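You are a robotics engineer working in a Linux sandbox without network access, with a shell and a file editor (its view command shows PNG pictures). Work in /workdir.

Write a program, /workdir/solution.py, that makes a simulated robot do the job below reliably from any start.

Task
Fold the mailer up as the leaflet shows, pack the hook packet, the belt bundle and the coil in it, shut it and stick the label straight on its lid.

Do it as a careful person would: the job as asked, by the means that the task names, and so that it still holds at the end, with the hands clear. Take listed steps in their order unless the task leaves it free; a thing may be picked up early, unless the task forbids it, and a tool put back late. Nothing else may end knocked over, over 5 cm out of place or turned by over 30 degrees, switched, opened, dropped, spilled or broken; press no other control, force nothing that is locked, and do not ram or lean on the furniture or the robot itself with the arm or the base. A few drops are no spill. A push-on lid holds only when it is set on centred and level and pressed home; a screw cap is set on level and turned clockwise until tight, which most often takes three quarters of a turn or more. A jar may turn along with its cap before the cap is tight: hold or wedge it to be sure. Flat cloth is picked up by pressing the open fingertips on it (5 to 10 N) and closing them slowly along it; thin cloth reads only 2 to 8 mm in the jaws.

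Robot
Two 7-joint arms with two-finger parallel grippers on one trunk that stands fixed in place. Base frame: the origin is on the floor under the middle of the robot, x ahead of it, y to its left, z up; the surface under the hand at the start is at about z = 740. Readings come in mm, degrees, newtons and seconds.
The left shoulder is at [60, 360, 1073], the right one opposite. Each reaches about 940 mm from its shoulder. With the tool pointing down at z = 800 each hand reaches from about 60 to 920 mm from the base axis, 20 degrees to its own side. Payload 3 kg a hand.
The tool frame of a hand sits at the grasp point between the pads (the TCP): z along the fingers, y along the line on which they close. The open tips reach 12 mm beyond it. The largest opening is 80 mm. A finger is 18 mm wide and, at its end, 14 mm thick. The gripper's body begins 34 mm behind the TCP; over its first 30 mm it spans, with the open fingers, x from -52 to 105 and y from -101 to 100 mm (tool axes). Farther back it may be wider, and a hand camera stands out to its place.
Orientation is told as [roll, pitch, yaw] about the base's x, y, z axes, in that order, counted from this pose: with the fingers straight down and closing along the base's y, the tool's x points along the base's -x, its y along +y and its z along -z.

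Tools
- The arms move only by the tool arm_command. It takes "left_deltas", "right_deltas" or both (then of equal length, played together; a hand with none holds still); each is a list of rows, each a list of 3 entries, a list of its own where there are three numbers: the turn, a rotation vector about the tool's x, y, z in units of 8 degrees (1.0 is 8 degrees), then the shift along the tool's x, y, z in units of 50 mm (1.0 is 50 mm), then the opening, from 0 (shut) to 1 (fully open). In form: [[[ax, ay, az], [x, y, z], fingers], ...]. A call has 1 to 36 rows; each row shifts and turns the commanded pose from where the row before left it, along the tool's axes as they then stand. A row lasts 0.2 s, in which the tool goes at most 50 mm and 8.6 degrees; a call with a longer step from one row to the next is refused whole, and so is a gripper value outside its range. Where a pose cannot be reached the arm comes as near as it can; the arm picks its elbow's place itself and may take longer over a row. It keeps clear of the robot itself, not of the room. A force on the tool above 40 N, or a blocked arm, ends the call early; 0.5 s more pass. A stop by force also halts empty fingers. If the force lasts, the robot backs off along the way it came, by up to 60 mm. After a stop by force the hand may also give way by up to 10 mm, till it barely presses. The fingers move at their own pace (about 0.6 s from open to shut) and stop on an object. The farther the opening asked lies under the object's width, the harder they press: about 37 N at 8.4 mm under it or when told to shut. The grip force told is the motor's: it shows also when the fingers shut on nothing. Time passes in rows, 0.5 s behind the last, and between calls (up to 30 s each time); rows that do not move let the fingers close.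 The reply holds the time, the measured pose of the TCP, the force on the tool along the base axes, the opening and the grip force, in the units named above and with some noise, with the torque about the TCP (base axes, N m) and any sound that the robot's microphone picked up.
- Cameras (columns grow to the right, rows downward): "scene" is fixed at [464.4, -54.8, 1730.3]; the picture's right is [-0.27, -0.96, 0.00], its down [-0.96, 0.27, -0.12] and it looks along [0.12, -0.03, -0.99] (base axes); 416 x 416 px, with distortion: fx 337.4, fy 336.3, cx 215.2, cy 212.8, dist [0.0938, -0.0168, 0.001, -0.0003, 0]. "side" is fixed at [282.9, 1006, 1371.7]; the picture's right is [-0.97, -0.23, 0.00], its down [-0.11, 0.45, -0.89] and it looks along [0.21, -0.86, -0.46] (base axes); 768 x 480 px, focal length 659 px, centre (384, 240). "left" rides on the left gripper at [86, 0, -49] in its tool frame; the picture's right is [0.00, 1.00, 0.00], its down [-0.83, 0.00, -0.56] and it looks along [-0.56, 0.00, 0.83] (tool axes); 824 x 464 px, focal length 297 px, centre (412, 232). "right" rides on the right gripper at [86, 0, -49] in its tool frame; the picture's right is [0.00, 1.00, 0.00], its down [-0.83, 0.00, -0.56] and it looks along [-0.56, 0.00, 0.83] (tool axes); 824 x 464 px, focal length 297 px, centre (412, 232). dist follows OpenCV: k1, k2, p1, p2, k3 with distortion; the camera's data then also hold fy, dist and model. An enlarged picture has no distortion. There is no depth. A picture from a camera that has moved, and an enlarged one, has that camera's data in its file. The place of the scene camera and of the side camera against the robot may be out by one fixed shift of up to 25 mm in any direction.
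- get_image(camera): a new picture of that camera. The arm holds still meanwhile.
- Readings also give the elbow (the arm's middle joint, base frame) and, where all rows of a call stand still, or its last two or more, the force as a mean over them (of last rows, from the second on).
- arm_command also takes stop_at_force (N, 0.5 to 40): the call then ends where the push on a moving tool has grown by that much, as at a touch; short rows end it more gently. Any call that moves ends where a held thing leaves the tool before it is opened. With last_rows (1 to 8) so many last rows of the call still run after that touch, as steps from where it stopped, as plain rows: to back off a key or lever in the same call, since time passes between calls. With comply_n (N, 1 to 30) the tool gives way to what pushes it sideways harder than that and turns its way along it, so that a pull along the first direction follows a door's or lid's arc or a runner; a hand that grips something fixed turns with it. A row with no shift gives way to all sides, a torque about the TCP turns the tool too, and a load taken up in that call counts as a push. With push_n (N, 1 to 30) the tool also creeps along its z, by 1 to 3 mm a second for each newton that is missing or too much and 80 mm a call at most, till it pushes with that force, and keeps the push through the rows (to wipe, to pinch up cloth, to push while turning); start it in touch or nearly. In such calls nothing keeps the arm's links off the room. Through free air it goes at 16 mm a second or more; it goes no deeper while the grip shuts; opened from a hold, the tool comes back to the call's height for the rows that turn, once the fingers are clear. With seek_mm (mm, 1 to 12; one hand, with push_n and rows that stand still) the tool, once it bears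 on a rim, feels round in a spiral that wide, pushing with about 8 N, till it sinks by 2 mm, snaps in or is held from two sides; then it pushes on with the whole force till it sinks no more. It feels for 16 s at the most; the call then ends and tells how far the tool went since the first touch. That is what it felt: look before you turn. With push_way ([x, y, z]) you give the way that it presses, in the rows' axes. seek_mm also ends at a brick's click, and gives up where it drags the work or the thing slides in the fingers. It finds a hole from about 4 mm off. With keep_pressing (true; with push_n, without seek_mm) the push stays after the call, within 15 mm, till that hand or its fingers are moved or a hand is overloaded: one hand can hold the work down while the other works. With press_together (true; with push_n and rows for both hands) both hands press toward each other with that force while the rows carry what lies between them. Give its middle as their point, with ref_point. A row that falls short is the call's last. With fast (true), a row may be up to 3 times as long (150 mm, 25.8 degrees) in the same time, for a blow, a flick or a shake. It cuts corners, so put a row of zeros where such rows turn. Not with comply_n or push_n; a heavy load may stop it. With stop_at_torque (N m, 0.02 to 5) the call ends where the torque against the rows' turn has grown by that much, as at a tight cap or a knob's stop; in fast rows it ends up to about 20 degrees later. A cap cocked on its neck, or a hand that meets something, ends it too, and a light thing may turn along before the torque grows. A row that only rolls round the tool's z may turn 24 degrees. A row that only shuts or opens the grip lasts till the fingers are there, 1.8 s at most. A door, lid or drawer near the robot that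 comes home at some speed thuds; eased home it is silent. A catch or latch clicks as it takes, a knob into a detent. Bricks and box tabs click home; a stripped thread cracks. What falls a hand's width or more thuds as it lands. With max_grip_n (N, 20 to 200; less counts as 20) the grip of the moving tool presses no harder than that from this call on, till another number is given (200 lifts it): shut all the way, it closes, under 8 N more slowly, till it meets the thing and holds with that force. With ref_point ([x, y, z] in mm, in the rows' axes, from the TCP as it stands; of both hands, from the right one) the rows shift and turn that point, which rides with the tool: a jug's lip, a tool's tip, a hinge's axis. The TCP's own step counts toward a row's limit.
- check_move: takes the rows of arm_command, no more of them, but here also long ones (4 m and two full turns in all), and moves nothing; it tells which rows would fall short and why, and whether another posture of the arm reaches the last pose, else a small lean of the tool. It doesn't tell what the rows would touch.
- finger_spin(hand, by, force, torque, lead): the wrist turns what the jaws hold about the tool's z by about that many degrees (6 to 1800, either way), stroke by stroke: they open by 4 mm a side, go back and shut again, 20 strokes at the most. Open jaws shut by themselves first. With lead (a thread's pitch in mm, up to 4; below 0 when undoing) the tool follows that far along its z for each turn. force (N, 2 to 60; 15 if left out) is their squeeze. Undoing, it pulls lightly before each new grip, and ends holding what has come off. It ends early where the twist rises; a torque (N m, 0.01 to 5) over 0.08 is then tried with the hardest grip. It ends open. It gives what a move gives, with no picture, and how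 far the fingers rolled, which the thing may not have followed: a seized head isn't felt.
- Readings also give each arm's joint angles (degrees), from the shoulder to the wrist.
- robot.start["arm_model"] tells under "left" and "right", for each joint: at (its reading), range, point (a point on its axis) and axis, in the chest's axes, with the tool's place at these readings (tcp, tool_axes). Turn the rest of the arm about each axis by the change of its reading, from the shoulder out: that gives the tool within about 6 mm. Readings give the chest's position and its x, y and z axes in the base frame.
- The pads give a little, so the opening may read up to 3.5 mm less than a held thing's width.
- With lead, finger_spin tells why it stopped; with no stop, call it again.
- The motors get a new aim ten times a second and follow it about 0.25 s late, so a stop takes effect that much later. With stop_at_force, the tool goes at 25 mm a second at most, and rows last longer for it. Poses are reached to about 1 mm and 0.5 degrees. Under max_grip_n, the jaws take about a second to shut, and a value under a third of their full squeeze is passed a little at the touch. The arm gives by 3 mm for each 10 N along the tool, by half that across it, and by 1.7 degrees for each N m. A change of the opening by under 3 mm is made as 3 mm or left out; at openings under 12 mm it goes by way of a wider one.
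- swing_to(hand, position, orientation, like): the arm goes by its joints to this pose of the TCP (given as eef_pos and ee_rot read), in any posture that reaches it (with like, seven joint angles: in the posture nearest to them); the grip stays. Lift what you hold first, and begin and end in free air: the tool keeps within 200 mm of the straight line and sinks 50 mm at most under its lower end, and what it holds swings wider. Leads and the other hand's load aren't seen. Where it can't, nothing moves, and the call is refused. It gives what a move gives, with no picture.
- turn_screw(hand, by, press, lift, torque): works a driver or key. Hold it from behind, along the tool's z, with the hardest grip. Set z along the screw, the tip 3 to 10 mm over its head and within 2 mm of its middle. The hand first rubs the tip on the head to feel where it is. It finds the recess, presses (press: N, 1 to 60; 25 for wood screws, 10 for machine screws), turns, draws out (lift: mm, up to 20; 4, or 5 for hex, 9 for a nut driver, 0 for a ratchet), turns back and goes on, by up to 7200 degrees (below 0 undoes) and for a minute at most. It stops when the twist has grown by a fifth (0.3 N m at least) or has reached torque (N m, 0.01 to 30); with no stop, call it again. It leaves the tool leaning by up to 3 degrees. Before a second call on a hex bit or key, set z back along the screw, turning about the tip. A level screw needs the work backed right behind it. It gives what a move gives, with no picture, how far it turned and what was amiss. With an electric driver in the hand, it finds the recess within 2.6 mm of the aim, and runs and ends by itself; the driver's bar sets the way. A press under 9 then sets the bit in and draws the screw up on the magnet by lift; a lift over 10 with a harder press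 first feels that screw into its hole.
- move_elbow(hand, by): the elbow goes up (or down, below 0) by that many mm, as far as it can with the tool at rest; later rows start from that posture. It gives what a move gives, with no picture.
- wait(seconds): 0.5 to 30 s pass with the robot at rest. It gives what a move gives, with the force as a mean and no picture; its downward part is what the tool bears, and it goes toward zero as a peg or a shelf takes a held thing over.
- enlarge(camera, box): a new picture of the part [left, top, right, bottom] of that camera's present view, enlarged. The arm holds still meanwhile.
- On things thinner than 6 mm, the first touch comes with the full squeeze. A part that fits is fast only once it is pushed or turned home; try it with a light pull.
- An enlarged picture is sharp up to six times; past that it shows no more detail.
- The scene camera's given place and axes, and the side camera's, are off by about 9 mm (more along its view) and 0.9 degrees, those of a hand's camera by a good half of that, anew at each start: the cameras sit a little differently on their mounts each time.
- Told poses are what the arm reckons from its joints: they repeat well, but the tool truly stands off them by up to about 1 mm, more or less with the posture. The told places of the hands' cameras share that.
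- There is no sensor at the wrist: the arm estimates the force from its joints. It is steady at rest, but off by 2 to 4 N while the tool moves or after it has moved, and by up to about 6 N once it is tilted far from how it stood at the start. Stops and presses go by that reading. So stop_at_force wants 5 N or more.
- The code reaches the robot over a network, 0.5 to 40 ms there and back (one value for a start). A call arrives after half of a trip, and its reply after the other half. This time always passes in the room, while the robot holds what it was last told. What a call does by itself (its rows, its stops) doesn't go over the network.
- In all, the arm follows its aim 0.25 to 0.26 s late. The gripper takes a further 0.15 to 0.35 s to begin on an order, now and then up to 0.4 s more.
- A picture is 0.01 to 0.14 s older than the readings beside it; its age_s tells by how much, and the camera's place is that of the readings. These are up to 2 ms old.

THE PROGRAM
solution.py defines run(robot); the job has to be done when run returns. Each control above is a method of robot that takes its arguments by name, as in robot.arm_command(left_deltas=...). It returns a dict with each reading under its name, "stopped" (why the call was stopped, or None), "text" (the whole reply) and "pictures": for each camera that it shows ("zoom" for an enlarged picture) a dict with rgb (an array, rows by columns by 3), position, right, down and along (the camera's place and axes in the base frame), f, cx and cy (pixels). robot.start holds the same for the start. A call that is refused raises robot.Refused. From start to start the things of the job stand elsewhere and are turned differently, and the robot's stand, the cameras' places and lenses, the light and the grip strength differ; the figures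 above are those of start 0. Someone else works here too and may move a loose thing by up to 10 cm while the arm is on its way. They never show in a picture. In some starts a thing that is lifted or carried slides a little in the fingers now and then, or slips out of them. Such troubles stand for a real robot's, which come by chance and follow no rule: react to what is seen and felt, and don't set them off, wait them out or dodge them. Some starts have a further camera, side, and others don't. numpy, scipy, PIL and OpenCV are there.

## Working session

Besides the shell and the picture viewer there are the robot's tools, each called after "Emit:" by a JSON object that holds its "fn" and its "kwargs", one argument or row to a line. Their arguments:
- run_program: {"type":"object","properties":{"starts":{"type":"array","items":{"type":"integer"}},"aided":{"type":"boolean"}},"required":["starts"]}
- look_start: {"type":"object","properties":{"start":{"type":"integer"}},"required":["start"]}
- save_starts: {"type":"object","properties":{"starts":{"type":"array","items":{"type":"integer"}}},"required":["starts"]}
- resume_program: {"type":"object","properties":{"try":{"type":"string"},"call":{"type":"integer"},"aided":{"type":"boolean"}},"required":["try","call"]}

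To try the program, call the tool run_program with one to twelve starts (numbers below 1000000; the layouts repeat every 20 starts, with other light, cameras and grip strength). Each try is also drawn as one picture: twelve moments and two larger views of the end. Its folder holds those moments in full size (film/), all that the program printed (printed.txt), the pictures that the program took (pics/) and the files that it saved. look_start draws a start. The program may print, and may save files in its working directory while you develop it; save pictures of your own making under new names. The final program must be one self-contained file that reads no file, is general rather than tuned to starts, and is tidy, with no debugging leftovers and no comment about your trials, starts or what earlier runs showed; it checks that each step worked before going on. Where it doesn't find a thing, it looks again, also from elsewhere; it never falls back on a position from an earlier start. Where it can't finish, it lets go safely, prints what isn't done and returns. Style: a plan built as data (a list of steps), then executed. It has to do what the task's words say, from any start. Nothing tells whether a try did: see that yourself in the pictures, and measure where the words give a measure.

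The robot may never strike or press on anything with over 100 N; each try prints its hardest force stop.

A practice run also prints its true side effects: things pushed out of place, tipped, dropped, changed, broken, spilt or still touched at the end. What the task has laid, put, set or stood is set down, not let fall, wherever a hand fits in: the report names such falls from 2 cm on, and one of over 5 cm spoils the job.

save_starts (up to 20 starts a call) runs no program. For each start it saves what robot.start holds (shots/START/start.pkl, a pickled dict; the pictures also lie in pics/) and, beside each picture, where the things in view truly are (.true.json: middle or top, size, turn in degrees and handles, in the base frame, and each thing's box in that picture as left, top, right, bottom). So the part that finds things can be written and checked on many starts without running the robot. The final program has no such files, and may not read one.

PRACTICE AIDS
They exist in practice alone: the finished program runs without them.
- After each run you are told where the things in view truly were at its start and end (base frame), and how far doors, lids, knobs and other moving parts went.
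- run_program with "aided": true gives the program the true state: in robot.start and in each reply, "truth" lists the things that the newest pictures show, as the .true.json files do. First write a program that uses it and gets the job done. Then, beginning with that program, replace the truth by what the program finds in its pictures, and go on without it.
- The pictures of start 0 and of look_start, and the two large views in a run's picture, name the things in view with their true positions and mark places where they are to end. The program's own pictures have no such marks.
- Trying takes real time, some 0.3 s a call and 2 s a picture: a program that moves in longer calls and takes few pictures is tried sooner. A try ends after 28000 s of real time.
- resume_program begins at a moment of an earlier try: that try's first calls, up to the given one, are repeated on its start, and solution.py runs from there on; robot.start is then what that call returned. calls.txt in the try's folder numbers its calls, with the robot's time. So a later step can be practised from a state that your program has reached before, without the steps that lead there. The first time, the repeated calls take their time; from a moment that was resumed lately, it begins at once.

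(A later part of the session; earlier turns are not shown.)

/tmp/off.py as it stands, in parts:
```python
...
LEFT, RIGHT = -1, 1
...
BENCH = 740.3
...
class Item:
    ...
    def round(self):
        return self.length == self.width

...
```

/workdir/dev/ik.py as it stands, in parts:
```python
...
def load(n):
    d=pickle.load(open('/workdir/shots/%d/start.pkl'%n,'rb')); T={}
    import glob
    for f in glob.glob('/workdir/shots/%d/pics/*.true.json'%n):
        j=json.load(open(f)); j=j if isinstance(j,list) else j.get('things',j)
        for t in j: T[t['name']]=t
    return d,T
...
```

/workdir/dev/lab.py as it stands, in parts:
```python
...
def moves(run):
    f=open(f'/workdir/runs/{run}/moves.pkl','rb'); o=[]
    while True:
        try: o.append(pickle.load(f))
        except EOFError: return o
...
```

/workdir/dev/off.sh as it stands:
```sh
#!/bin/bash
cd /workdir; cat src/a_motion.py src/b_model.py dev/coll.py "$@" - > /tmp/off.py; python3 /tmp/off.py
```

```bash
cd /workdir; dev/L 086_start67 3 95 170 | sed -E 's/J\[[^]]*\] ?//g' | grep -v "^   J" | grep -E "lift_front|LOOK|!!|fold_front:" | cut -c1-130; grep -h "^edge" runs/086_start*/log.txt | cut -c1-70; python3 - <<'E'
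import json,glob
for f in sorted(glob.glob('/workdir/shots/7/*.true.json')+glob.glob('/workdir/shots/7/pics/*.true.json'))[:1]:
    for t in json.load(open(f)) if isinstance(json.load(open(f)),list) else json.load(open(f)).get('things',[]):
        if not t['name'].startswith('mailer '): print({k:v for k,v in t.items() if k!='box'})
E
ls runs/086_start67/pics | sed -n 1,80p | tr '\n' ' '
```

```text
 80 205.5 lift_front:1222/fold_front L[-1,1,0] w0.0 R[-1,2,2] w79.7 >481,1,742 y-89 t0 
 81 206.7 lift_front:1223/fold_front R[-2,1,1] w79.7 >482,1,742 y-89 t0 
 82 211.2 lift_front:1225/fold_front L[-1,0,1] w0.0 >482,0,742 y-89 t0 
 83 215.8 lift_front:1225/fold_front L[3,0,3] w0.0 >481,0,742 y-89 t0 
 84 220.3 lift_front:1225/fold_front L[3,1,2] w0.0 m2 >482,-1,742 y-89 t0 
 85 222.3 lift_front:1228/fold_front R[0,0,-1] w79.7 >481,-3,742 y-89 t0 
 86 225.7 lift_front:1230/fold_front L[0,2,4] w0.0 R[0,2,-2] w79.7 >483,-5,742 y-89 t0 
 87 227.4 lift_front:1231/fold_front R[-2,-1,2] w79.7 >483,-5,742 y-89 t0 
 88 233.0 lift_front:1232/fold_front R[2,1,-2] w0.0 >483,-5,742 y-89 t0 
 89 236.7 lift_front:1233/fold_front L[1,0,0] w0.0 >484,-4,742 y-89 t0 
!! Trouble at 'fold the front wall up': there is no card in the fingers
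LOOK True [0.84] 1.1s at [484.1, -3.0, -89.0] off [0.1, 1.0, -0.0] tilt 0 |  | true 
LOOK True [0.88] 1.3s at [480.2, 0.0, -89.0] off [-0.8, 1.0, -0.0] tilt 0 |  | true 
110 273.6 lift_front:1222/fold_front L[1,0,2] w0.0 R[1,1,1] w80.0 >481,-1,742 y-89 t0 
111 274.7 lift_front:1223/fold_front R[0,1,2] w80.0 >481,-1,741 y-89 t0 
112 279.3 lift_front:1225/fold_front L[5,2,0] w0.0 m4 >479,-1,742 y-89 t0 
113 281.2 lift_front:1228/fold_front R[-2,0,-2] w80.0 >482,0,742 y-89 t0 
114 284.6 lift_front:1230/fold_front L[-1,-1,0] w0.0 R[0,1,-2] w80.0 >483,0,742 y-89 t0 
115 286.4 lift_front:1231/fold_front R[-2,1,-1] w80.0 >483,0,742 y-89 t0 
116 291.9 lift_front:1232/fold_front R[1,-1,-1] w0.0 >483,0,742 y-89 t0 
117 295.7 lift_front:1233/fold_front L[0,0,-1] w0.0 >483,0,742 y-89 t0 
!! Trouble at 'fold the front wall up': there is no card in the fingers
LOOK True [0.88] 0.6s at [482.6, 1.2, -89.0] off [-0.4, 1.2, -0.0] tilt 0 |  | true 
127 316.0 lift_front:1222/fold_front L[0,0,-1] w0.0 R[-1,2,2] w80.0 >483,0,742 y-89 t0 
128 317.1 lift_front:1223/fold_front R[-1,0,1] w80.0 >483,0,742 y-89 t0 
129 321.7 lift_front:1225/fold_front L[1,1,0] w0.0 >483,0,742 y-89 t0 
130 326.2 lift_front:1225/fold_front L[3,2,2] w0.0 m2 >482,-1,742 y-89 t0 
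131 330.8 lift_front:1225/fold_front L[4,-1,2] w0.0 m2 >482,-2,742 y-89 t0 
132 332.7 lift_front:1228/fold_front R[-1,0,2] w80.0 >482,-3,742 y-88 t0 
133 336.1 lift_front:1230/fold_front L[1,-1,-1] w0.0 m2 R[1,0,-1] w80.0 >483,-5,742 y-89 t0 
134 337.8 lift_front:1231/fold_front R[-2,0,0] w80.0 >484,-5,742 y-89 t0 
135 343.4 lift_front:1232/fold_front R[1,2,0] w0.0 >484,-5,742 y-89 t0 
136 347.1 lift_front:1233/fold_front L[0,-1,-1] w0.0 m2 >484,-5,742 y-89 t0 
137 348.1 lift_front:1233/fold_front L[0,0,-1] w0.0 m2 >484,-5,742 y-89 t0 
138 349.1 lift_front:1233/fold_front L[0,0,-1] w0.0 >484,-5,742 y-89 t0 
!! Trouble at 'fold the front wall up': there is no card in the fingers
LOOK True [0.89] 0.6s at [483.3, -3.4, -88.9] off [-0.7, 1.6, 0.1] tilt 0 |  | true 
LOOK True [0.87] 0.6s at [480.1, 0.4, -88.8] off [0.1, 1.4, 0.2] tilt 0 |  | true 
159 384.5 lift_front:1222/fold_front L[-1,-1,0] w0.0 R[1,1,1] w80.0 >480,-1,742 y-89 t0 
160 385.6 lift_front:1223/fold_front R[-1,0,0] w80.0 >481,-1,742 y-89 t0 
161 390.2 lift_front:1225/fold_front L[5,2,0] w0.0 m3 R[-6,-2,0] w80.0 m2 >478,-1,742 y-89 t0 
162 392.1 lift_front:1228/fold_front R[-3,-1,-1] w80.0 m2 >478,-1,769 y-89 t10 ba=3 li=4
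163 395.5 lift_front:1230/fold_front L[0,-2,0] w0.0 R[1,2,-3] w80.0 >481,-5,770 y-89 t10 
164 397.2 lift_front:1231/fold_front R[-2,-1,0] w80.0 >483,-12,769 y-87 t10 
165 402.8 lift_front:1232/fold_front R[1,0,1] w3.4 >468,-15,750 y-88 t8 fr=30 ba=7 li=1
166 406.5 lift_front:1233/fold_front L[0,-1,0] w0.0 >466,-15,750 y-88 t7 fr=33
167 411.9 fold_front:1248 R[-1,1,4] w2.8 >484,-19,742 y-90 t0 fr=126 ba=0
169 424.6 fold_front:1250 R[-1,2,-2] w2.8 >482,-19,743 y-90 t1 fr=79
edge 318.75 back 840.0 spot (np.int64(480), 30) mount {-1: [3.4, -1.4,
edge 271.25 back 750.0 spot (np.int64(480), 0) mount {-1: [-6.1, -0.7,
edge 221.25 back 722.5 spot (np.int64(510), 180) mount {-1: [-2.0, 2.4
edge 321.25 back 862.5 spot (np.int64(480), 0) mount {-1: [5.0, -7.9, 
edge 271.25 back 787.5 spot (np.int64(480), 80) mount {-1: [-4.0, -0.7
edge 368.75 back 840.0 spot (np.float64(483.75), 0) mount {-1: [-3.0, 
edge 271.25 back 895.0 spot (np.int64(490), 190) mount {-1: [2.0, -2.2
edge 321.25 back 907.5 spot (np.int64(530), 170) mount {-1: [-2.1, 0.2
edge 321.25 back 820.0 spot (np.int64(480), 70) mount {-1: [0.0, 1.5, 
edge 368.75 back 887.5 spot (np.float64(503.75), 130) mount {-1: [-1.9
edge 368.75 back 825.0 spot (np.float64(483.75), 50) mount {-1: [-2.3,
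edge 321.25 back 895.0 spot (np.int64(480), 0) mount {-1: [0.3, 5.0, 0
{'name': 'mailer', 'centre': [653.0, -46.0, 741.0], 'size': [206.0, 108.0, 3.0], 'yaw': 113.0, 'tilt': 0, 'foot_top_z': [740.0, 743.0]}
{'name': 'hook packet', 'centre': [442.0, 184.0, 748.0], 'size': [70.0, 40.0, 16.0], 'yaw': -47.0, 'tilt': 0, 'foot_top_z': [740.0, 756.0]}
{'name': 'belt bundle', 'centre': [582.0, 383.0, 748.0], 'size': [54.0, 54.0, 17.0], 'yaw': 8.0, 'tilt': 0, 'foot_top_z': [740.0, 757.0]}
{'name': 'coil', 'centre': [428.0, 304.0, 748.0], 'size': [52.0, 52.0, 16.0], 'yaw': -32.0, 'tilt': 0, 'foot_top_z': [740.0, 756.0]}
{'name': 'label', 'centre': [710.0, -361.0, 815.0], 'size': [60.0, 90.0, 0.0], 'yaw': -85.0, 'tilt': 0, 'foot_top_z': [814.0, 816.0]}
000_left.json 000_left.png 000_right.json 000_right.png 000_scene.json 000_scene.png 000_side.json 000_side.png 002_left.json 002_left.png 003_right.json 003_right.png 006_left.json 006_left.png 007_right.json 007_right.png 010_left.json 010_left.png 011_right.json 011_right.png 014_left.json 014_left.png 015_right.json 015_right.png 018_left.json 018_left.png 019_right.json 019_right.png 024_left.json 024_left.png 034_left.json 034_left.png 035_right.json 035_right.png 041_left.json 041_left.png 042_right.json 042_right.png 048_left.json 048_left.png 049_right.json 049_right.png 055_left.json 055_left.png 056_right.json 056_right.png 066_left.json 066_left.png 067_right.json 067_right.png 072_left.json 072_left.png 073_right.json 073_right.png 079_left.json 079_left.png 080_right.json 080_right.png 084_left.json 084_left.png 085_right.json 085_right.png 095_left.json 095_left.png 097_right.json 097_right.png 119_left.json 119_left.png 120_right.json 120_right.png 124_left.json 124_left.png 125_right.json 125_right.png 131_left.json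 131_left.png 132_right.json 132_right.png 151_left.json 151_left.png 
```

```bash
cd /workdir; cat dev/lab.py | head -30; dev/off.sh dev/lab.py <<'E'
import glob
for run in sorted(glob.glob('/workdir/runs/08[46]_start*')):
    run=run.split('/')[-1]
    M=[m for m in moves(run) if m['where'].startswith('lift_front')] if isinstance(moves(run),list) else [m for m in moves(run).values() if m['where'].startswith('lift_front')]
    base=min(int(m['where'].split(':')[1].split('/')[0]) for m in M)
    for m in M:
        ln=int(m['where'].split(':')[1].split('/')[0])-base
        if ln in (3,6):
            t=m['truth'].get('mailer'); r=m['reply']
            gl=np.array(r['left_eef_pos'])-m['aim'][LEFT][0]; gr=np.array(r['right_eef_pos'])-m['aim'][RIGHT][0]
            print(run[:3],run[9:],m['n'],'stop' if ln==3 else '   lift','gl',gl.round(1),'gr',gr.round(1),'FL',np.round(r['left_contact_force']),'FR',np.round(r['right_contact_force']),t and (t['centre'],t['yaw'],t['tilt']), 'Ltipz %.1f'%(r['left_eef_pos'][2]-12*np.cos(np.radians(12))))
E
```

```text
import pickle,glob,sys
def moves(run):
    f=open(f'/workdir/runs/{run}/moves.pkl','rb'); o=[]
    while True:
        try: o.append(pickle.load(f))
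        except EOFError: return o
def lab(run,n=14):
    print(run)
    ms=[m for m in moves(run) if 'label' in m['where'] or 'peel' in m['where']]
    L0=None
    for m in ms[:n]:
        r=m['reply']; P=np.array(r['right_eef_pos']); A=Rotation.from_euler('xyz',r['right_ee_rot'],degrees=True).as_matrix()@TOOL_DOWN
        t=m['truth'].get('label'); b=m['truth'].get('mailer')
        if t:
            if L0 is None: L0=level(*t['centre'][:2],t['yaw'],75); continue
            if 'peel' in m['where']: F=L0
            elif b: F=level(*b['centre'][:2],b['yaw'],72)
            else: continue
            print('  %-14s c %s z %s tip %s F %s w%.1f'%(m['where'][:14],F.local(t['centre']).round(1),(np.array(t['foot_top_z'])-F.origin[2]).round(),F.local(P+12*A[:,2]).round(1),(np.array(r['right_contact_force'])@F.axes).round(),r['right_width']),'d %.1f'%norm(np.array(t['centre'])-P),t['tilt'],'' if F is L0 else b['centre'][:2])
084 23 65 stop gl [2.7 1.9 1. ] gr [-2.5 -0.6  0.1] FL [10.  3. -0.] FR [-7. -4.  2.] ([432.0, 30.0, 742.0], -87.0, 0) Ltipz 743.8
084 23 66    lift gl [1.3 1.  0.5] gr [-2.1 -0.2 -0.7] FL [ 5.  4. -1.] FR [-5. -3.  2.] ([431.0, 30.0, 766.0], -88.0, 11) Ltipz 743.3
084 25 56 stop gl [2.9 1.6 0.7] gr [-2.  -0.5 -0.5] FL [ 5.  3. -1.] FR [-5. -3.  2.] ([426.0, 39.0, 742.0], -89.0, 0) Ltipz 743.5
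084 25 57    lift gl [1.7 1.1 1. ] gr [-1.1 -0.3  0.3] FL [ 3.  3. -1.] FR [-2. -2.  1.] ([426.0, 39.0, 768.0], -89.0, 11) Ltipz 743.8
084 29 56 stop gl [2.3 1.3 1. ] gr [-2.7 -0.5 -0.6] FL [ 9.  2. -1.] FR [-9. -1. -1.] ([382.0, 189.0, 742.0], -89.0, 0) Ltipz 743.8
084 29 57    lift gl [1.2 0.7 0.6] gr [-1.1 -0.8 -0.3] FL [ 6. -0. -0.] FR [-4. -1. -2.] ([382.0, 189.0, 765.0], -89.0, 12) Ltipz 743.4
084 35 82 stop gl [1.8 1.5 0.5] gr [-3.  -1.  -0.6] FL [ 6.  2. -2.] FR [-6. -4. -0.] ([334.0, 60.0, 742.0], -89.0, 0) Ltipz 743.3
084 35 83    lift gl [0.8 0.3 0.5] gr [-1.6 -0.5 -0.4] FL [ 4.  1. -3.] FR [-3. -3.  2.] ([334.0, 60.0, 765.0], -89.0, 12) Ltipz 743.3
084 39 68 stop gl [2.1 1.5 0.7] gr [-2.2 -1.  -0.7] FL [6. 2. 0.] FR [-5. -3. -0.] ([429.0, 0.0, 742.0], -89.0, 0) Ltipz 743.5
084 39 69    lift gl [1.7 0.7 1. ] gr [-1.6 -0.2 -0.4] FL [4. 1. 1.] FR [-3. -3. -2.] ([429.0, 0.0, 770.0], -89.0, 10) Ltipz 743.8
084 40 58 stop gl [2.5 1.4 1.5] gr [-2.3 -0.9 -0.7] FL [8. 3. 0.] FR [-8. -4.  2.] ([430.0, 29.0, 742.0], -91.0, 0) Ltipz 744.3
084 40 59    lift gl [1.7 0.7 1.2] gr [-0.9 -0.5 -0.2] FL [ 6.  2. -2.] FR [-3. -1.  3.] ([430.0, 29.0, 767.0], -91.0, 11) Ltipz 744.0
084 44 54 stop gl [2.  1.4 0.6] gr [-2.9 -0.7 -0.3] FL [6. 1. 0.] FR [-6. -5.  2.] ([429.0, -1.0, 742.0], -89.0, 0) Ltipz 743.4
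084 44 55    lift gl [1.5 0.3 0.4] gr [-1.7 -0.1 -0.4] FL [ 3.  0. -0.] FR [-4. -3.  1.] ([429.0, 0.0, 766.0], -90.0, 11) Ltipz 743.2
084 47 72 stop gl [2.8 1.4 1.4] gr [-1.9 -0.6 -0.5] FL [6. 2. 1.] FR [-5. -4.  2.] ([483.0, 3.0, 742.0], -90.0, 0) Ltipz 744.2
084 47 73    lift gl [2.  0.8 1.4] gr [-1.6  0.1 -0.5] FL [6. 2. 1.] FR [-5. -2. -1.] ([483.0, 3.0, 767.0], -90.0, 11) Ltipz 744.2
084 48 79 stop gl [2.  1.1 0.6] gr [-2.3 -0.8 -0.2] FL [ 6.  0. -1.] FR [-7. -1.  0.] ([331.0, 0.0, 742.0], -89.0, 0) Ltipz 743.4
084 48 80    lift gl [1.4 0.6 0.4] gr [-1.1 -0.7 -1. ] FL [ 3. -1. -0.] FR [-4.  1. -0.] ([331.0, -1.0, 767.0], -89.0, 11) Ltipz 743.2
084 50 92 stop gl [2.1 1.8 0.3] gr [-2.8 -0.7 -0.4] FL [ 8.  2. -1.] FR [-8. -2.  2.] ([334.0, 0.0, 742.0], -89.0, 0) Ltipz 743.1
084 50 93    lift gl [0.6 0.9 0.3] gr [-1.8 -0.9 -0.9] FL [ 5.  0. -2.] FR [-4. -1.  2.] ([334.0, 0.0, 766.0], -89.0, 11) Ltipz 743.1
084 53 70 stop gl [2.5 1.1 0.3] gr [-2.6 -1.3 -0.6] FL [ 6.  2. -1.] FR [-6. -2. -1.] ([332.0, 9.0, 742.0], -89.0, 0) Ltipz 743.1
084 53 71    lift gl [0.8 0.1 0.6] gr [-1.1 -0.5 -0.1] FL [3. 0. 0.] FR [-2. -1. -3.] ([332.0, 6.0, 768.0], -88.0, 11) Ltipz 743.4
084 57 52 stop gl [3.  1.7 0.8] gr [-2.8 -0.4 -0.4] FL [8. 3. 0.] FR [-7. -2.  0.] ([375.0, 80.0, 742.0], -90.0, 0) Ltipz 743.6
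084 57 53    lift gl [1.5 0.8 0.4] gr [-1.6 -0.9 -0.2] FL [ 6.  2. -0.] FR [-6.  1. -0.] ([375.0, 79.0, 765.0], -90.0, 12) Ltipz 743.2
086 60 56 stop gl [2.3 1.9 0.5] gr [-2.3 -0.4 -0.7] FL [ 6.  2. -2.] FR [-7. -3.  0.] ([426.0, 29.0, 742.0], -90.0, 0) Ltipz 743.3
086 60 57    lift gl [1.5 1.  0.9] gr [-0.8 -0.6 -0.6] FL [ 3.  1. -2.] FR [-4. -1. -0.] ([426.0, 28.0, 766.0], -90.0, 11) Ltipz 743.7
086 61 56 stop gl [2.7 0.7 1. ] gr [-2.1 -1.  -0.9] FL [6. 3. 0.] FR [-7. -4.  2.] ([379.0, -1.0, 742.0], -89.0, 0) Ltipz 743.8
086 61 57    lift gl [ 1.2 -0.4  1. ] gr [-0.8 -0.7  0.1] FL [ 3.  0. -0.] FR [-0.  0.  0.] ([379.0, -4.0, 769.0], -88.0, 11) Ltipz 743.8
086 61 83 stop gl [3.1 1.6 1.1] gr [-2.2 -0.9 -0.2] FL [7. 1. 1.] FR [-7. -4.  3.] ([382.0, -1.0, 742.0], -89.0, 0) Ltipz 743.9
086 61 84    lift gl [2.1 0.7 1.2] gr [-1.1 -1.2 -0.2] FL [3. 0. 1.] FR [-4. -1.  2.] ([382.0, -2.0, 768.0], -89.0, 10) Ltipz 744.0
086 62 57 stop gl [2.1 1.1 1. ] gr [-2.5 -0.6 -0.7] FL [6. 4. 2.] FR [-8. -3. -1.] ([329.0, 180.0, 742.0], -89.0, 0) Ltipz 743.8
086 62 58    lift gl [0.9 0.2 0.5] gr [-1.2 -0.7 -0.2] FL [3. 3. 3.] FR [-6. -1. -1.] ([329.0, 179.0, 767.0], -89.0, 11) Ltipz 743.3
086 64 48 stop gl [3.  1.1 1.8] gr [-2.1 -1.2 -0.8] FL [7. 1. 0.] FR [-3. -1.  1.] ([433.0, 0.0, 742.0], -91.0, 0) Ltipz 744.6
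086 64 49    lift gl [1.6 0.5 1.2] gr [-1.4 -0.6 -0.6] FL [ 5.  0. -1.] FR [-3. -1. -0.] ([433.0, 0.0, 768.0], -91.0, 10) Ltipz 744.0
086 66 57 stop gl [3.  1.7 1.7] gr [-2.2 -0.9 -0.7] FL [6. 2. 0.] FR [-7. -2.  1.] ([381.0, 79.0, 742.0], -90.0, 0) Ltipz 744.5
086 66 58    lift gl [1.9 1.  1.2] gr [-1.4 -0.6 -0.7] FL [ 4.  1. -0.] FR [-4. -1. -1.] ([381.0, 79.0, 767.0], -90.0, 11) Ltipz 744.0
086 67 82 stop gl [ 0.6 -0.7  1. ] gr [-0.2 -0.5 -0.6] FL [-1. -0.  1.] FR [-3.  1.  0.] ([482.0, 0.0, 742.0], -89.0, 0) Ltipz 743.8
086 67 83 stop gl [1.1 0.4 1.3] gr [-0.8 -0.8 -0.8] FL [3. 0. 3.] FR [-5. -0. -0.] ([481.0, 0.0, 742.0], -89.0, 0) Ltipz 743.5
086 67 84 stop gl [1.3 0.6 1.8] gr [-0.4 -0.6 -0.5] FL [3. 1. 2.] FR [-3. -1. -0.] ([482.0, -1.0, 742.0], -89.0, 0) Ltipz 743.4
086 67 85    lift gl [0.5 0.5 1.5] gr [-0.5  0.  -0.4] FL [2. 1. 3.] FR [ 0.  0. -1.] ([481.0, -3.0, 742.0], -89.0, 0) Ltipz 743.1
086 67 112 stop gl [2.8 1.8 1.5] gr [-1.5 -0.5 -0.2] FL [ 5.  2. -0.] FR [-5. -1.  2.] ([479.0, -1.0, 742.0], -89.0, 0) Ltipz 744.3
086 67 113    lift gl [0.6 0.1 0.9] gr [-0.6  0.4 -0.3] FL [-1. -0. -1.] FR [-2. -0. -2.] ([482.0, 0.0, 742.0], -89.0, 0) Ltipz 743.7
086 67 129 stop gl [ 0.7 -0.3  0.8] gr [-0.4  0.2  0. ] FL [1. 1. 0.] FR [-0. -0.  1.] ([483.0, 0.0, 742.0], -89.0, 0) Ltipz 743.6
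086 67 130 stop gl [1.5 0.2 1.3] gr [-0.8  0.  -0.1] FL [3. 2. 2.] FR [-2. -1.  1.] ([482.0, -1.0, 742.0], -89.0, 0) Ltipz 743.5
086 67 131 stop gl [1.2 0.6 1.8] gr [-0.7  0.1 -0.1] FL [ 4. -1.  2.] FR [-2. -1.  1.] ([482.0, -2.0, 742.0], -89.0, 0) Ltipz 743.4
086 67 132    lift gl [0.3 0.4 1.4] gr [-0.5 -0.2  0.4] FL [ 2. -0.  1.] FR [-1.  0.  2.] ([482.0, -3.0, 742.0], -88.0, 0) Ltipz 743.0
086 67 161 stop gl [2.  1.5 0.9] gr [-2.2 -0.2 -0.8] FL [5. 2. 0.] FR [-6. -2.  0.] ([478.0, -1.0, 742.0], -89.0, 0) Ltipz 743.7
086 67 162    lift gl [0.8 0.6 0.9] gr [-1.8  0.5  0.1] FL [ 3.  1. -2.] FR [-3. -1. -1.] ([478.0, -1.0, 769.0], -89.0, 10) Ltipz 743.7
086 71 56 stop gl [2.5 1.7 0.8] gr [-2.5 -0.6 -0.7] FL [5. 2. 2.] FR [-6. -2. -3.] ([379.0, 189.0, 742.0], -90.0, 0) Ltipz 743.6
086 71 57    lift gl [1.7 1.  1. ] gr [-1.3  0.1 -0.6] FL [1. 0. 2.] FR [-5.  1. -3.] ([379.0, 189.0, 767.0], -90.0, 11) Ltipz 743.8
086 72 50 stop gl [2.5 1.1 1. ] gr [-1.9 -0.8 -1. ] FL [6. 1. 1.] FR [-5. -2.  1.] ([432.0, 170.0, 742.0], -89.0, 0) Ltipz 743.8
086 72 51    lift gl [1.7 0.3 0.6] gr [-1.5 -0.5 -0. ] FL [4. 0. 0.] FR [-3. -0. -1.] ([431.0, 170.0, 768.0], -89.0, 11) Ltipz 743.4
086 74 70 stop gl [2.6 1.8 0.7] gr [-2.1 -0.8 -1.1] FL [ 9.  2. -1.] FR [-7. -3.  1.] ([432.0, 67.0, 742.0], -90.0, 0) Ltipz 743.5
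086 74 71    lift gl [1.5 1.  0.3] gr [-1.6  0.2 -0.4] FL [ 6. -1. -2.] FR [-3. -2. -2.] ([432.0, 67.0, 766.0], -90.0, 11) Ltipz 743.1
086 76 57 stop gl [2.2 1.  1.2] gr [-2.4 -0.5 -0.7] FL [4. 0. 1.] FR [-6. -3. -1.] ([476.0, 128.0, 742.0], -90.0, 0) Ltipz 744.0
086 76 58    lift gl [1.4 0.4 0.7] gr [-1.3 -0.9 -0.2] FL [ 2. -1.  1.] FR [-4. -2. -0.] ([476.0, 128.0, 768.0], -90.0, 11) Ltipz 743.5
086 78 57 stop gl [2.6 1.4 1.8] gr [-1.8 -1.  -1. ] FL [5. 3. 0.] FR [-5. -2.  0.] ([478.0, 49.0, 742.0], -89.0, 0) Ltipz 744.6
086 78 58    lift gl [1.8 0.9 1.5] gr [-0.9 -0.1 -0.3] FL [ 3.  3. -0.] FR [-3. -1. -1.] ([478.0, 49.0, 768.0], -90.0, 10) Ltipz 744.3
086 79 56 stop gl [2.3 1.5 0.8] gr [-2.1 -1.2 -0.6] FL [ 6.  2. -0.] FR [-5. -0.  0.] ([430.0, -1.0, 742.0], -89.0, 0) Ltipz 743.6
086 79 57    lift gl [1.1 0.7 0.5] gr [-1.5 -0.4 -0.3] FL [2. 2. 0.] FR [-0. -1.  0.] ([430.0, -1.0, 768.0], -89.0, 11) Ltipz 743.3
```

```bash
cd /workdir; dev/L 086_start76 10 32 150 | sed -E 's/J\[[^]]*\] ?//g' | grep -v "^   J" | cut -c1-140 | tail -14; echo; dev/L 086_start79 11 48 150 | sed -E 's/J\[[^]]*\] ?//g' | grep -v "^   J" | cut -c1-140; grep "saved s1[01]" runs/086_start7[69]/log.txt; cat dev/dev.sh; grep -n "contents" -B2 -A4 dev/fake.py
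```

```text
242 604.0  L[0,-1,1] w80.0 >504,127,741 y-90 t0 
243 608.5 pick:1147/pack L[0,1,2] w80.0 >504,127,741 y-90 t0 
245 609.8 pick:1151/pack L[-1,-1,1] w62.1 >504,127,741 y-90 t0 
246 614.0 pick:1152/pack L[0,-1,1] w39.2 >504,127,741 y-90 t0 
247 616.2 pack:1173 L[-1,-1,0] w39.2 >504,127,741 y-90 t0 
248 617.5 pack:1175 L[0,-1,0] w39.2 >504,127,741 y-90 t0 
249 619.4 hover:923/pack L[-2,-1,0] w39.2 >504,127,741 y-90 t0 
LOOK True [0.79] 0.7s at [502.6, 127.5, -89.5] off [-1.4, 0.5, 0.5] tilt 0 |  | true fr=90 ba=89 li=-30 Lw=3 Lfe=90 Lbe=90 Lo=90 Lt=84 Li=95
251 621.2 pack:1178 L[-1,-2,0] w39.2 >504,127,741 y-90 t0 
252 624.6 pack:1179 L[-1,0,1] w46.2 >504,127,741 y-90 t0 
253 626.3 pack:1183 L[-1,1,1] w46.2 >504,127,741 y-90 t0 
254 627.9 look_inside:1189 L[-2,-1,1] w80.0 >504,127,741 y-90 t0 
256 632.1 views:896/look L[-2,0,1] w80.0 R[1,1,0] w79.8 >504,127,741 y-90 t0 
LOOK True [0.9] 0.7s at [502.3, 126.5, -89.6] off [-1.7, -0.5, 0.4] tilt 0 |  | true fr=90 ba=89 li=-30 Lw=3 Lfe=90 Lbe=90 Lo=90 Lt=84 Li=95

== 11 pack the hook packet
243 607.1  L[-1,-1,2] w80.0 >482,-1,741 y-90 t0 
244 609.9 pick:1147/pack L[0,-1,2] w80.0 >482,-1,741 y-90 t0 
246 611.8 pick:1151/pack L[-1,-2,3] w62.0 >482,-1,741 y-90 t0 
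247 616.4 pick:1152/pack L[0,0,-1] w39.1 >482,-1,741 y-90 t0 
248 619.1 pack:1173 L[1,2,0] w39.1 >482,-1,741 y-90 t0 
249 620.4 pack:1175 L[0,0,0] w39.1 >482,-1,741 y-90 t0 
250 621.6 hover:923/pack L[-2,0,0] w1.6 m120 >482,-1,741 y-90 t0  heard: thud stopped in row 3 (left hand): the held thing 
!! Trouble at 'pack the hook packet': stopped in row 3 (left hand): the held thing left the tool
251 623.5 let_go:947 L[-2,-1,1] w31.9 >482,-1,741 y-90 t0 
252 625.7 let_go:949 L[0,-1,0] w31.9 >482,-1,741 y-90 t0 
253 627.6 look_inside:1189 L[-1,1,2] w80.0 >482,-1,741 y-90 t0 
255 631.7 views:896/look L[-4,-2,0] w80.0 R[3,-1,1] w80.0 >482,-1,741 y-90 t0 
LOOK True [0.84] 1.0s at [482.2, -2.0, -89.9] off [0.2, -1.0, 0.1] tilt 0 |  | true fr=90 ba=89 li=-30 Lw=4 Lfe=90 Lbe=90 Lo=90 Lt=82 Li=98 
258 633.9  L[-2,-1,1] w80.0 >482,-1,741 y-90 t0 
259 638.3 pick:1147/pack L[-1,0,2] w80.0 >482,-1,741 y-90 t0 
261 641.0 pick:1147/pack L[-1,-1,3] w80.0 >482,-1,741 y-90 t0 
263 642.9 pick:1151/pack L[-1,1,2] w62.0 >482,-1,741 y-90 t0 
264 647.1 pick:1152/pack L[-2,0,0] w0.0 >482,-1,741 y-90 t0 Lt=88 Li=91
!! Trouble at 'pack the hook packet': the hook packet is not in the fingers
265 648.9 let_go:947 L[-1,0,1] w30.1 >482,-1,741 y-90 t0 
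266 651.2 let_go:949 L[-1,0,1] w30.1 >482,-1,741 y-90 t0 
267 653.2 look_inside:1189 L[-2,0,2] w79.7 >482,-1,741 y-90 t0 
269 657.4 views:896/look L[-1,-2,0] w79.7 R[3,-1,2] w80.0 >482,-1,741 y-90 t0 
LOOK True [0.83] 0.9s at [482.0, -2.0, -89.9] off [0.0, -1.0, 0.1] tilt 0 |  | true fr=90 ba=89 li=-30 Lw=4 Lfe=90 Lbe=90 Lo=90 Lt=88 Li=91 
272 659.4  L[-1,-3,1] w79.7 >482,-1,741 y-90 t0 
273 663.8 pick:1147/pack L[-1,-1,3] w79.7 >482,-1,741 y-90 t0 
275 665.1 pick:1151/pack L[-1,0,2] w61.7 >482,-1,741 y-90 t0 
276 669.3 pick:1152/pack L[-1,-2,-1] w0.0 >482,-1,741 y-90 t0 
!! Trouble at 'pack the hook packet': the hook packet is not in the fingers
277 671.0 let_go:947 L[-1,-2,0] w30.1 >482,-1,741 y-90 t0 
278 673.4 let_go:949 L[-2,0,-1] w30.1 >482,-1,741 y-90 t0 
279 675.4 look_inside:1189 L[0,1,2] w80.0 >482,-1,741 y-90 t0 
281 679.6 views:896/look L[-2,-2,1] w80.0 R[1,-2,2] w80.0 >482,-1,741 y-90 t0 
LOOK True [0.84] 0.8s at [482.0, -1.8, -89.9] off [0.0, -0.8, 0.1] tilt 0 |  | true fr=90 ba=89 li=-30 Lw=4 Lfe=90 Lbe=90 Lo=90 Lt=88 Li=91 
284 681.4  L[-2,-3,2] w80.0 >482,-1,741 y-90 t0 
285 685.8 pick:1147/pack L[0,0,2] w80.0 >482,-1,741 y-90 t0 
287 687.7 pick:1151/pack L[0,0,2] w62.0 >482,-1,741 y-90 t0 
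288 691.9 pick:1152/pack L[-1,-1,0] w0.0 >482,-1,741 y-90 t0 
!! Trouble at 'pack the hook packet': the hook packet is not in the fingers
289 693.6 let_go:947 L[-1,-1,0] w30.1 >482,-1,741 y-90 t0 
290 696.0 let_go:949 L[-1,-1,0] w30.1 >482,-1,741 y-90 t0 
291 698.0 look_inside:1189 L[-1,1,3] w80.0 >482,-1,741 y-90 t0 
293 702.2 views:896/look L[0,-2,1] w80.0 R[1,-2,1] w80.0 >482,-1,741 y-90 t0 
LOOK True [0.85] 1.0s at [482.1, -1.4, -89.9] off [0.1, -0.4, 0.1] tilt 0 |  | true fr=90 ba=89 li=-30 Lw=4 Lfe=90 Lbe=90 Lo=90 Lt=88 Li=91 
runs/086_start76/log.txt:-- saved s10 at call 241, real 1177 s
runs/086_start76/log.txt:-- saved s11 at call 258, real 1226 s
runs/086_start79/log.txt:-- saved s10 at call 242, real 1219 s
#!/bin/bash
# usage: dev/dev.sh 'args for dev_run' [extra file]
cd /workdir; { cat src/*.py dev/harness.py $2; echo "def run(robot): dev_run(robot,$1)"; } > solution.py; python3 -m py_compile solution.py
19-        s.job=job; E=job.eyes; lv=lambda n,h=0: G['level'](*s.T[n]['centre'][:2],s.T[n]['yaw'],h)
20-        edge=EDGE[s.n]; E.view=lambda *a: None; E.blank=lambda v: G['Mailer'](lv('mailer')); E.calibrate=lambda v,b: b
21:        E.mailer=lambda v,g,d,*a: (g,1.0); E.front_edge=lambda v: edge; E.back_limit=lambda v,b,i: BACK[s.n]; E.label=lambda v,f: None if s.s['right_width']<1 else lv('label',75); E.contents=lambda v,b: {i for i in G['ITEMS'] if i in job.packed or abs(b.local(job.items[i].origin)[0]+240)<1}; E.label_on=lambda v,l: (0,0,0)
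22-        g=G['GRID']; E.bare=lambda v: (g[...,0]>edge)&(g[...,1]<LEFTEDGE[s.n])
23-        E.item=lambda v,i: job.items.get(i) or lv(i.name)
24-        G['check_item']=lambda *a: None; job.arms.check_grip=lambda s: None; job.arms.bear_down=lambda side,give=0: G['Way'](*job.arms.aim[side])
25-    def reply(s,dt): s.s['time']+=dt; return dict(s.s,text='heard: click, click',stopped=None)
```

```bash
cd /workdir; dev/off.sh dev/lab.py <<'E'
import glob
for run in sorted(glob.glob('/workdir/runs/08[046]_start*')):
    run=run.split('/')[-1]
    M=moves(run); o=''
    for i,m in enumerate(M):
        if m['where'].startswith('shut_lid') and m['name']=='wait':
            r=m['reply']; g=np.array(r['right_eef_pos'])-m['aim'][RIGHT][0]
            nxt=M[i+1]['truth'].get('mailer lid'); t=m['truth'].get('mailer lid')
            o+=' | give %.1f F %.0f tipz %.1f lid %s->%s'%(g[2],r['right_contact_force'][2],r['right_eef_pos'][2]-12-BENCH,t and round(t['now']),nxt and round(nxt['now']))
    print(run[:3],run[9:],o)
E
```

```text
080 21 
080 22 
080 23 
080 24 
080 31 
080 32 
080 34 
080 36 
084 23 
084 25 
084 29 
084 35 
084 39 
084 40 
084 44 
084 47 
084 48 
084 50 
084 53 
084 57 
086 60 
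086 61 
086 62 
086 64 
086 66 
086 67 
086 71 
086 72 
086 74 
086 76 
086 78 
086 79 
```

```bash
cd /workdir; dev/off.sh dev/lab.py <<'E'
import glob
for run in sorted(glob.glob('/workdir/runs/08[046]_start*')):
    run=run.split('/')[-1]
    M=moves(run); o=''
    for i,m in enumerate(M):
        if m['name']=='wait' and M[i-1]['where'].startswith('shut_lid'):
            r=m['reply']; g=np.array(r['right_eef_pos'])-m['aim'][RIGHT][0]
            nxt=M[i+1]['truth'].get('mailer lid'); t=m['truth'].get('mailer lid')
            o+=' | give %.1f F %.0f tipz %.1f lid %s->%s'%(g[2],r['right_contact_force'][2],r['right_eef_pos'][2]-12-BENCH,t and round(t['now']),nxt and round(nxt['now']))
    print(run[:3],run[9:],o)
E
dev/L 086_start76 10 32 150 | sed -E 's/J\[[^]]*\] ?//g' | grep -v "^   J" | cut -c1-140 | head -18
```

```text
080 21  | give 2.8 F 8 tipz 68.7 lid 92->92
080 22  | give 2.4 F 9 tipz 68.3 lid 92->92
080 23  | give 7.0 F 19 tipz 72.9 lid 87->54
080 24 
080 31  | give 3.2 F 8 tipz 69.1 lid 92->92
080 32  | give 2.9 F 8 tipz 68.8 lid 92->92
080 34  | give 2.5 F 10 tipz 68.4 lid 92->92
080 36  | give 2.6 F 9 tipz 68.5 lid 92->92
084 23  | give 3.0 F 9 tipz 68.9 lid 92->92
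084 25  | give 3.0 F 8 tipz 68.9 lid 92->92
084 29  | give 3.0 F 9 tipz 68.9 lid 92->92
084 35  | give 2.8 F 13 tipz 68.7 lid 92->92
084 39  | give 3.1 F 9 tipz 69.0 lid 91->91
084 40  | give 3.0 F 9 tipz 68.9 lid 92->91
084 44 
084 47  | give 2.9 F 10 tipz 68.8 lid 92->92
084 48  | give 3.0 F 9 tipz 68.9 lid 91->91
084 50  | give 2.8 F 11 tipz 68.7 lid 92->91
084 53  | give 3.2 F 10 tipz 69.1 lid 92->91
084 57  | give 2.7 F 9 tipz 68.6 lid 92->92
086 60  | give 2.7 F 7 tipz 68.6 lid 92->92
086 61  | give 3.1 F 10 tipz 69.0 lid 91->91
086 62  | give 11.4 F 34 tipz 77.3 lid 82->80
086 64  | give 3.0 F 10 tipz 68.9 lid 91->91
086 66  | give 3.0 F 11 tipz 68.9 lid 91->91
086 67  | give 3.0 F 13 tipz 68.9 lid 91->91
086 71  | give 3.0 F 8 tipz 68.9 lid 92->92
086 72  | give 3.1 F 11 tipz 69.0 lid 92->92
086 74  | give 2.4 F 6 tipz 68.3 lid 92->91
086 76  | give 11.4 F 33 tipz 77.3 lid 82->81
086 78  | give 3.2 F 8 tipz 69.1 lid 91->91
086 79 
== 10 pack the coil
227 578.6  L[0,-1,-1] w79.8 >504,127,741 y-90 t0 
228 581.8 pick:1147/pack L[0,-1,1] w79.8 >504,127,741 y-90 t0 
230 583.0 pick:1151/pack L[-2,1,1] w73.8 >504,127,741 y-90 t0 
231 587.3 pick:1152/pack L[-1,1,1] w48.6 >504,127,741 y-90 t0 
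232 589.6 pack:1173 L[-1,0,0] w48.6 >504,127,741 y-90 t0 
233 590.9 pack:1175 L[0,0,-3] w48.6 >504,127,741 y-90 t0 
234 592.6 hover:923/pack L[0,0,1] w20.0 m6 >504,127,741 y-90 t0  stopped in row 7 (left hand): the held thing left the tool
!! Trouble at 'pack the coil': stopped in row 7 (left hand): the held thing left the tool
235 594.5 let_go:947 L[0,0,1] w50.2 >504,127,741 y-90 t0 
236 596.6 let_go:949 L[0,-2,-1] w50.2 >504,127,741 y-90 t0 
237 598.2 look_inside:1189 L[-2,-2,1] w80.0 >504,127,741 y-90 t0 
239 602.3 views:896/look L[0,-1,0] w80.0 R[0,1,0] w79.8 >504,127,741 y-90 t0 
LOOK True [0.89] 0.7s at [502.4, 126.5, -89.6] off [-1.6, -0.5, 0.4] tilt 0 |  | true fr=90 ba=89 li=-30 Lw=3 Lfe=90 Lbe=90 Lo=90 Lt=84 Li=9
   coil [503.0, 190.0, 751.0] -34.0 180 believed [503. 126. 740.]
== 11 pack the hook packet
242 604.0  L[0,-1,1] w80.0 >504,127,741 y-90 t0 
243 608.5 pick:1147/pack L[0,1,2] w80.0 >504,127,741 y-90 t0 
```

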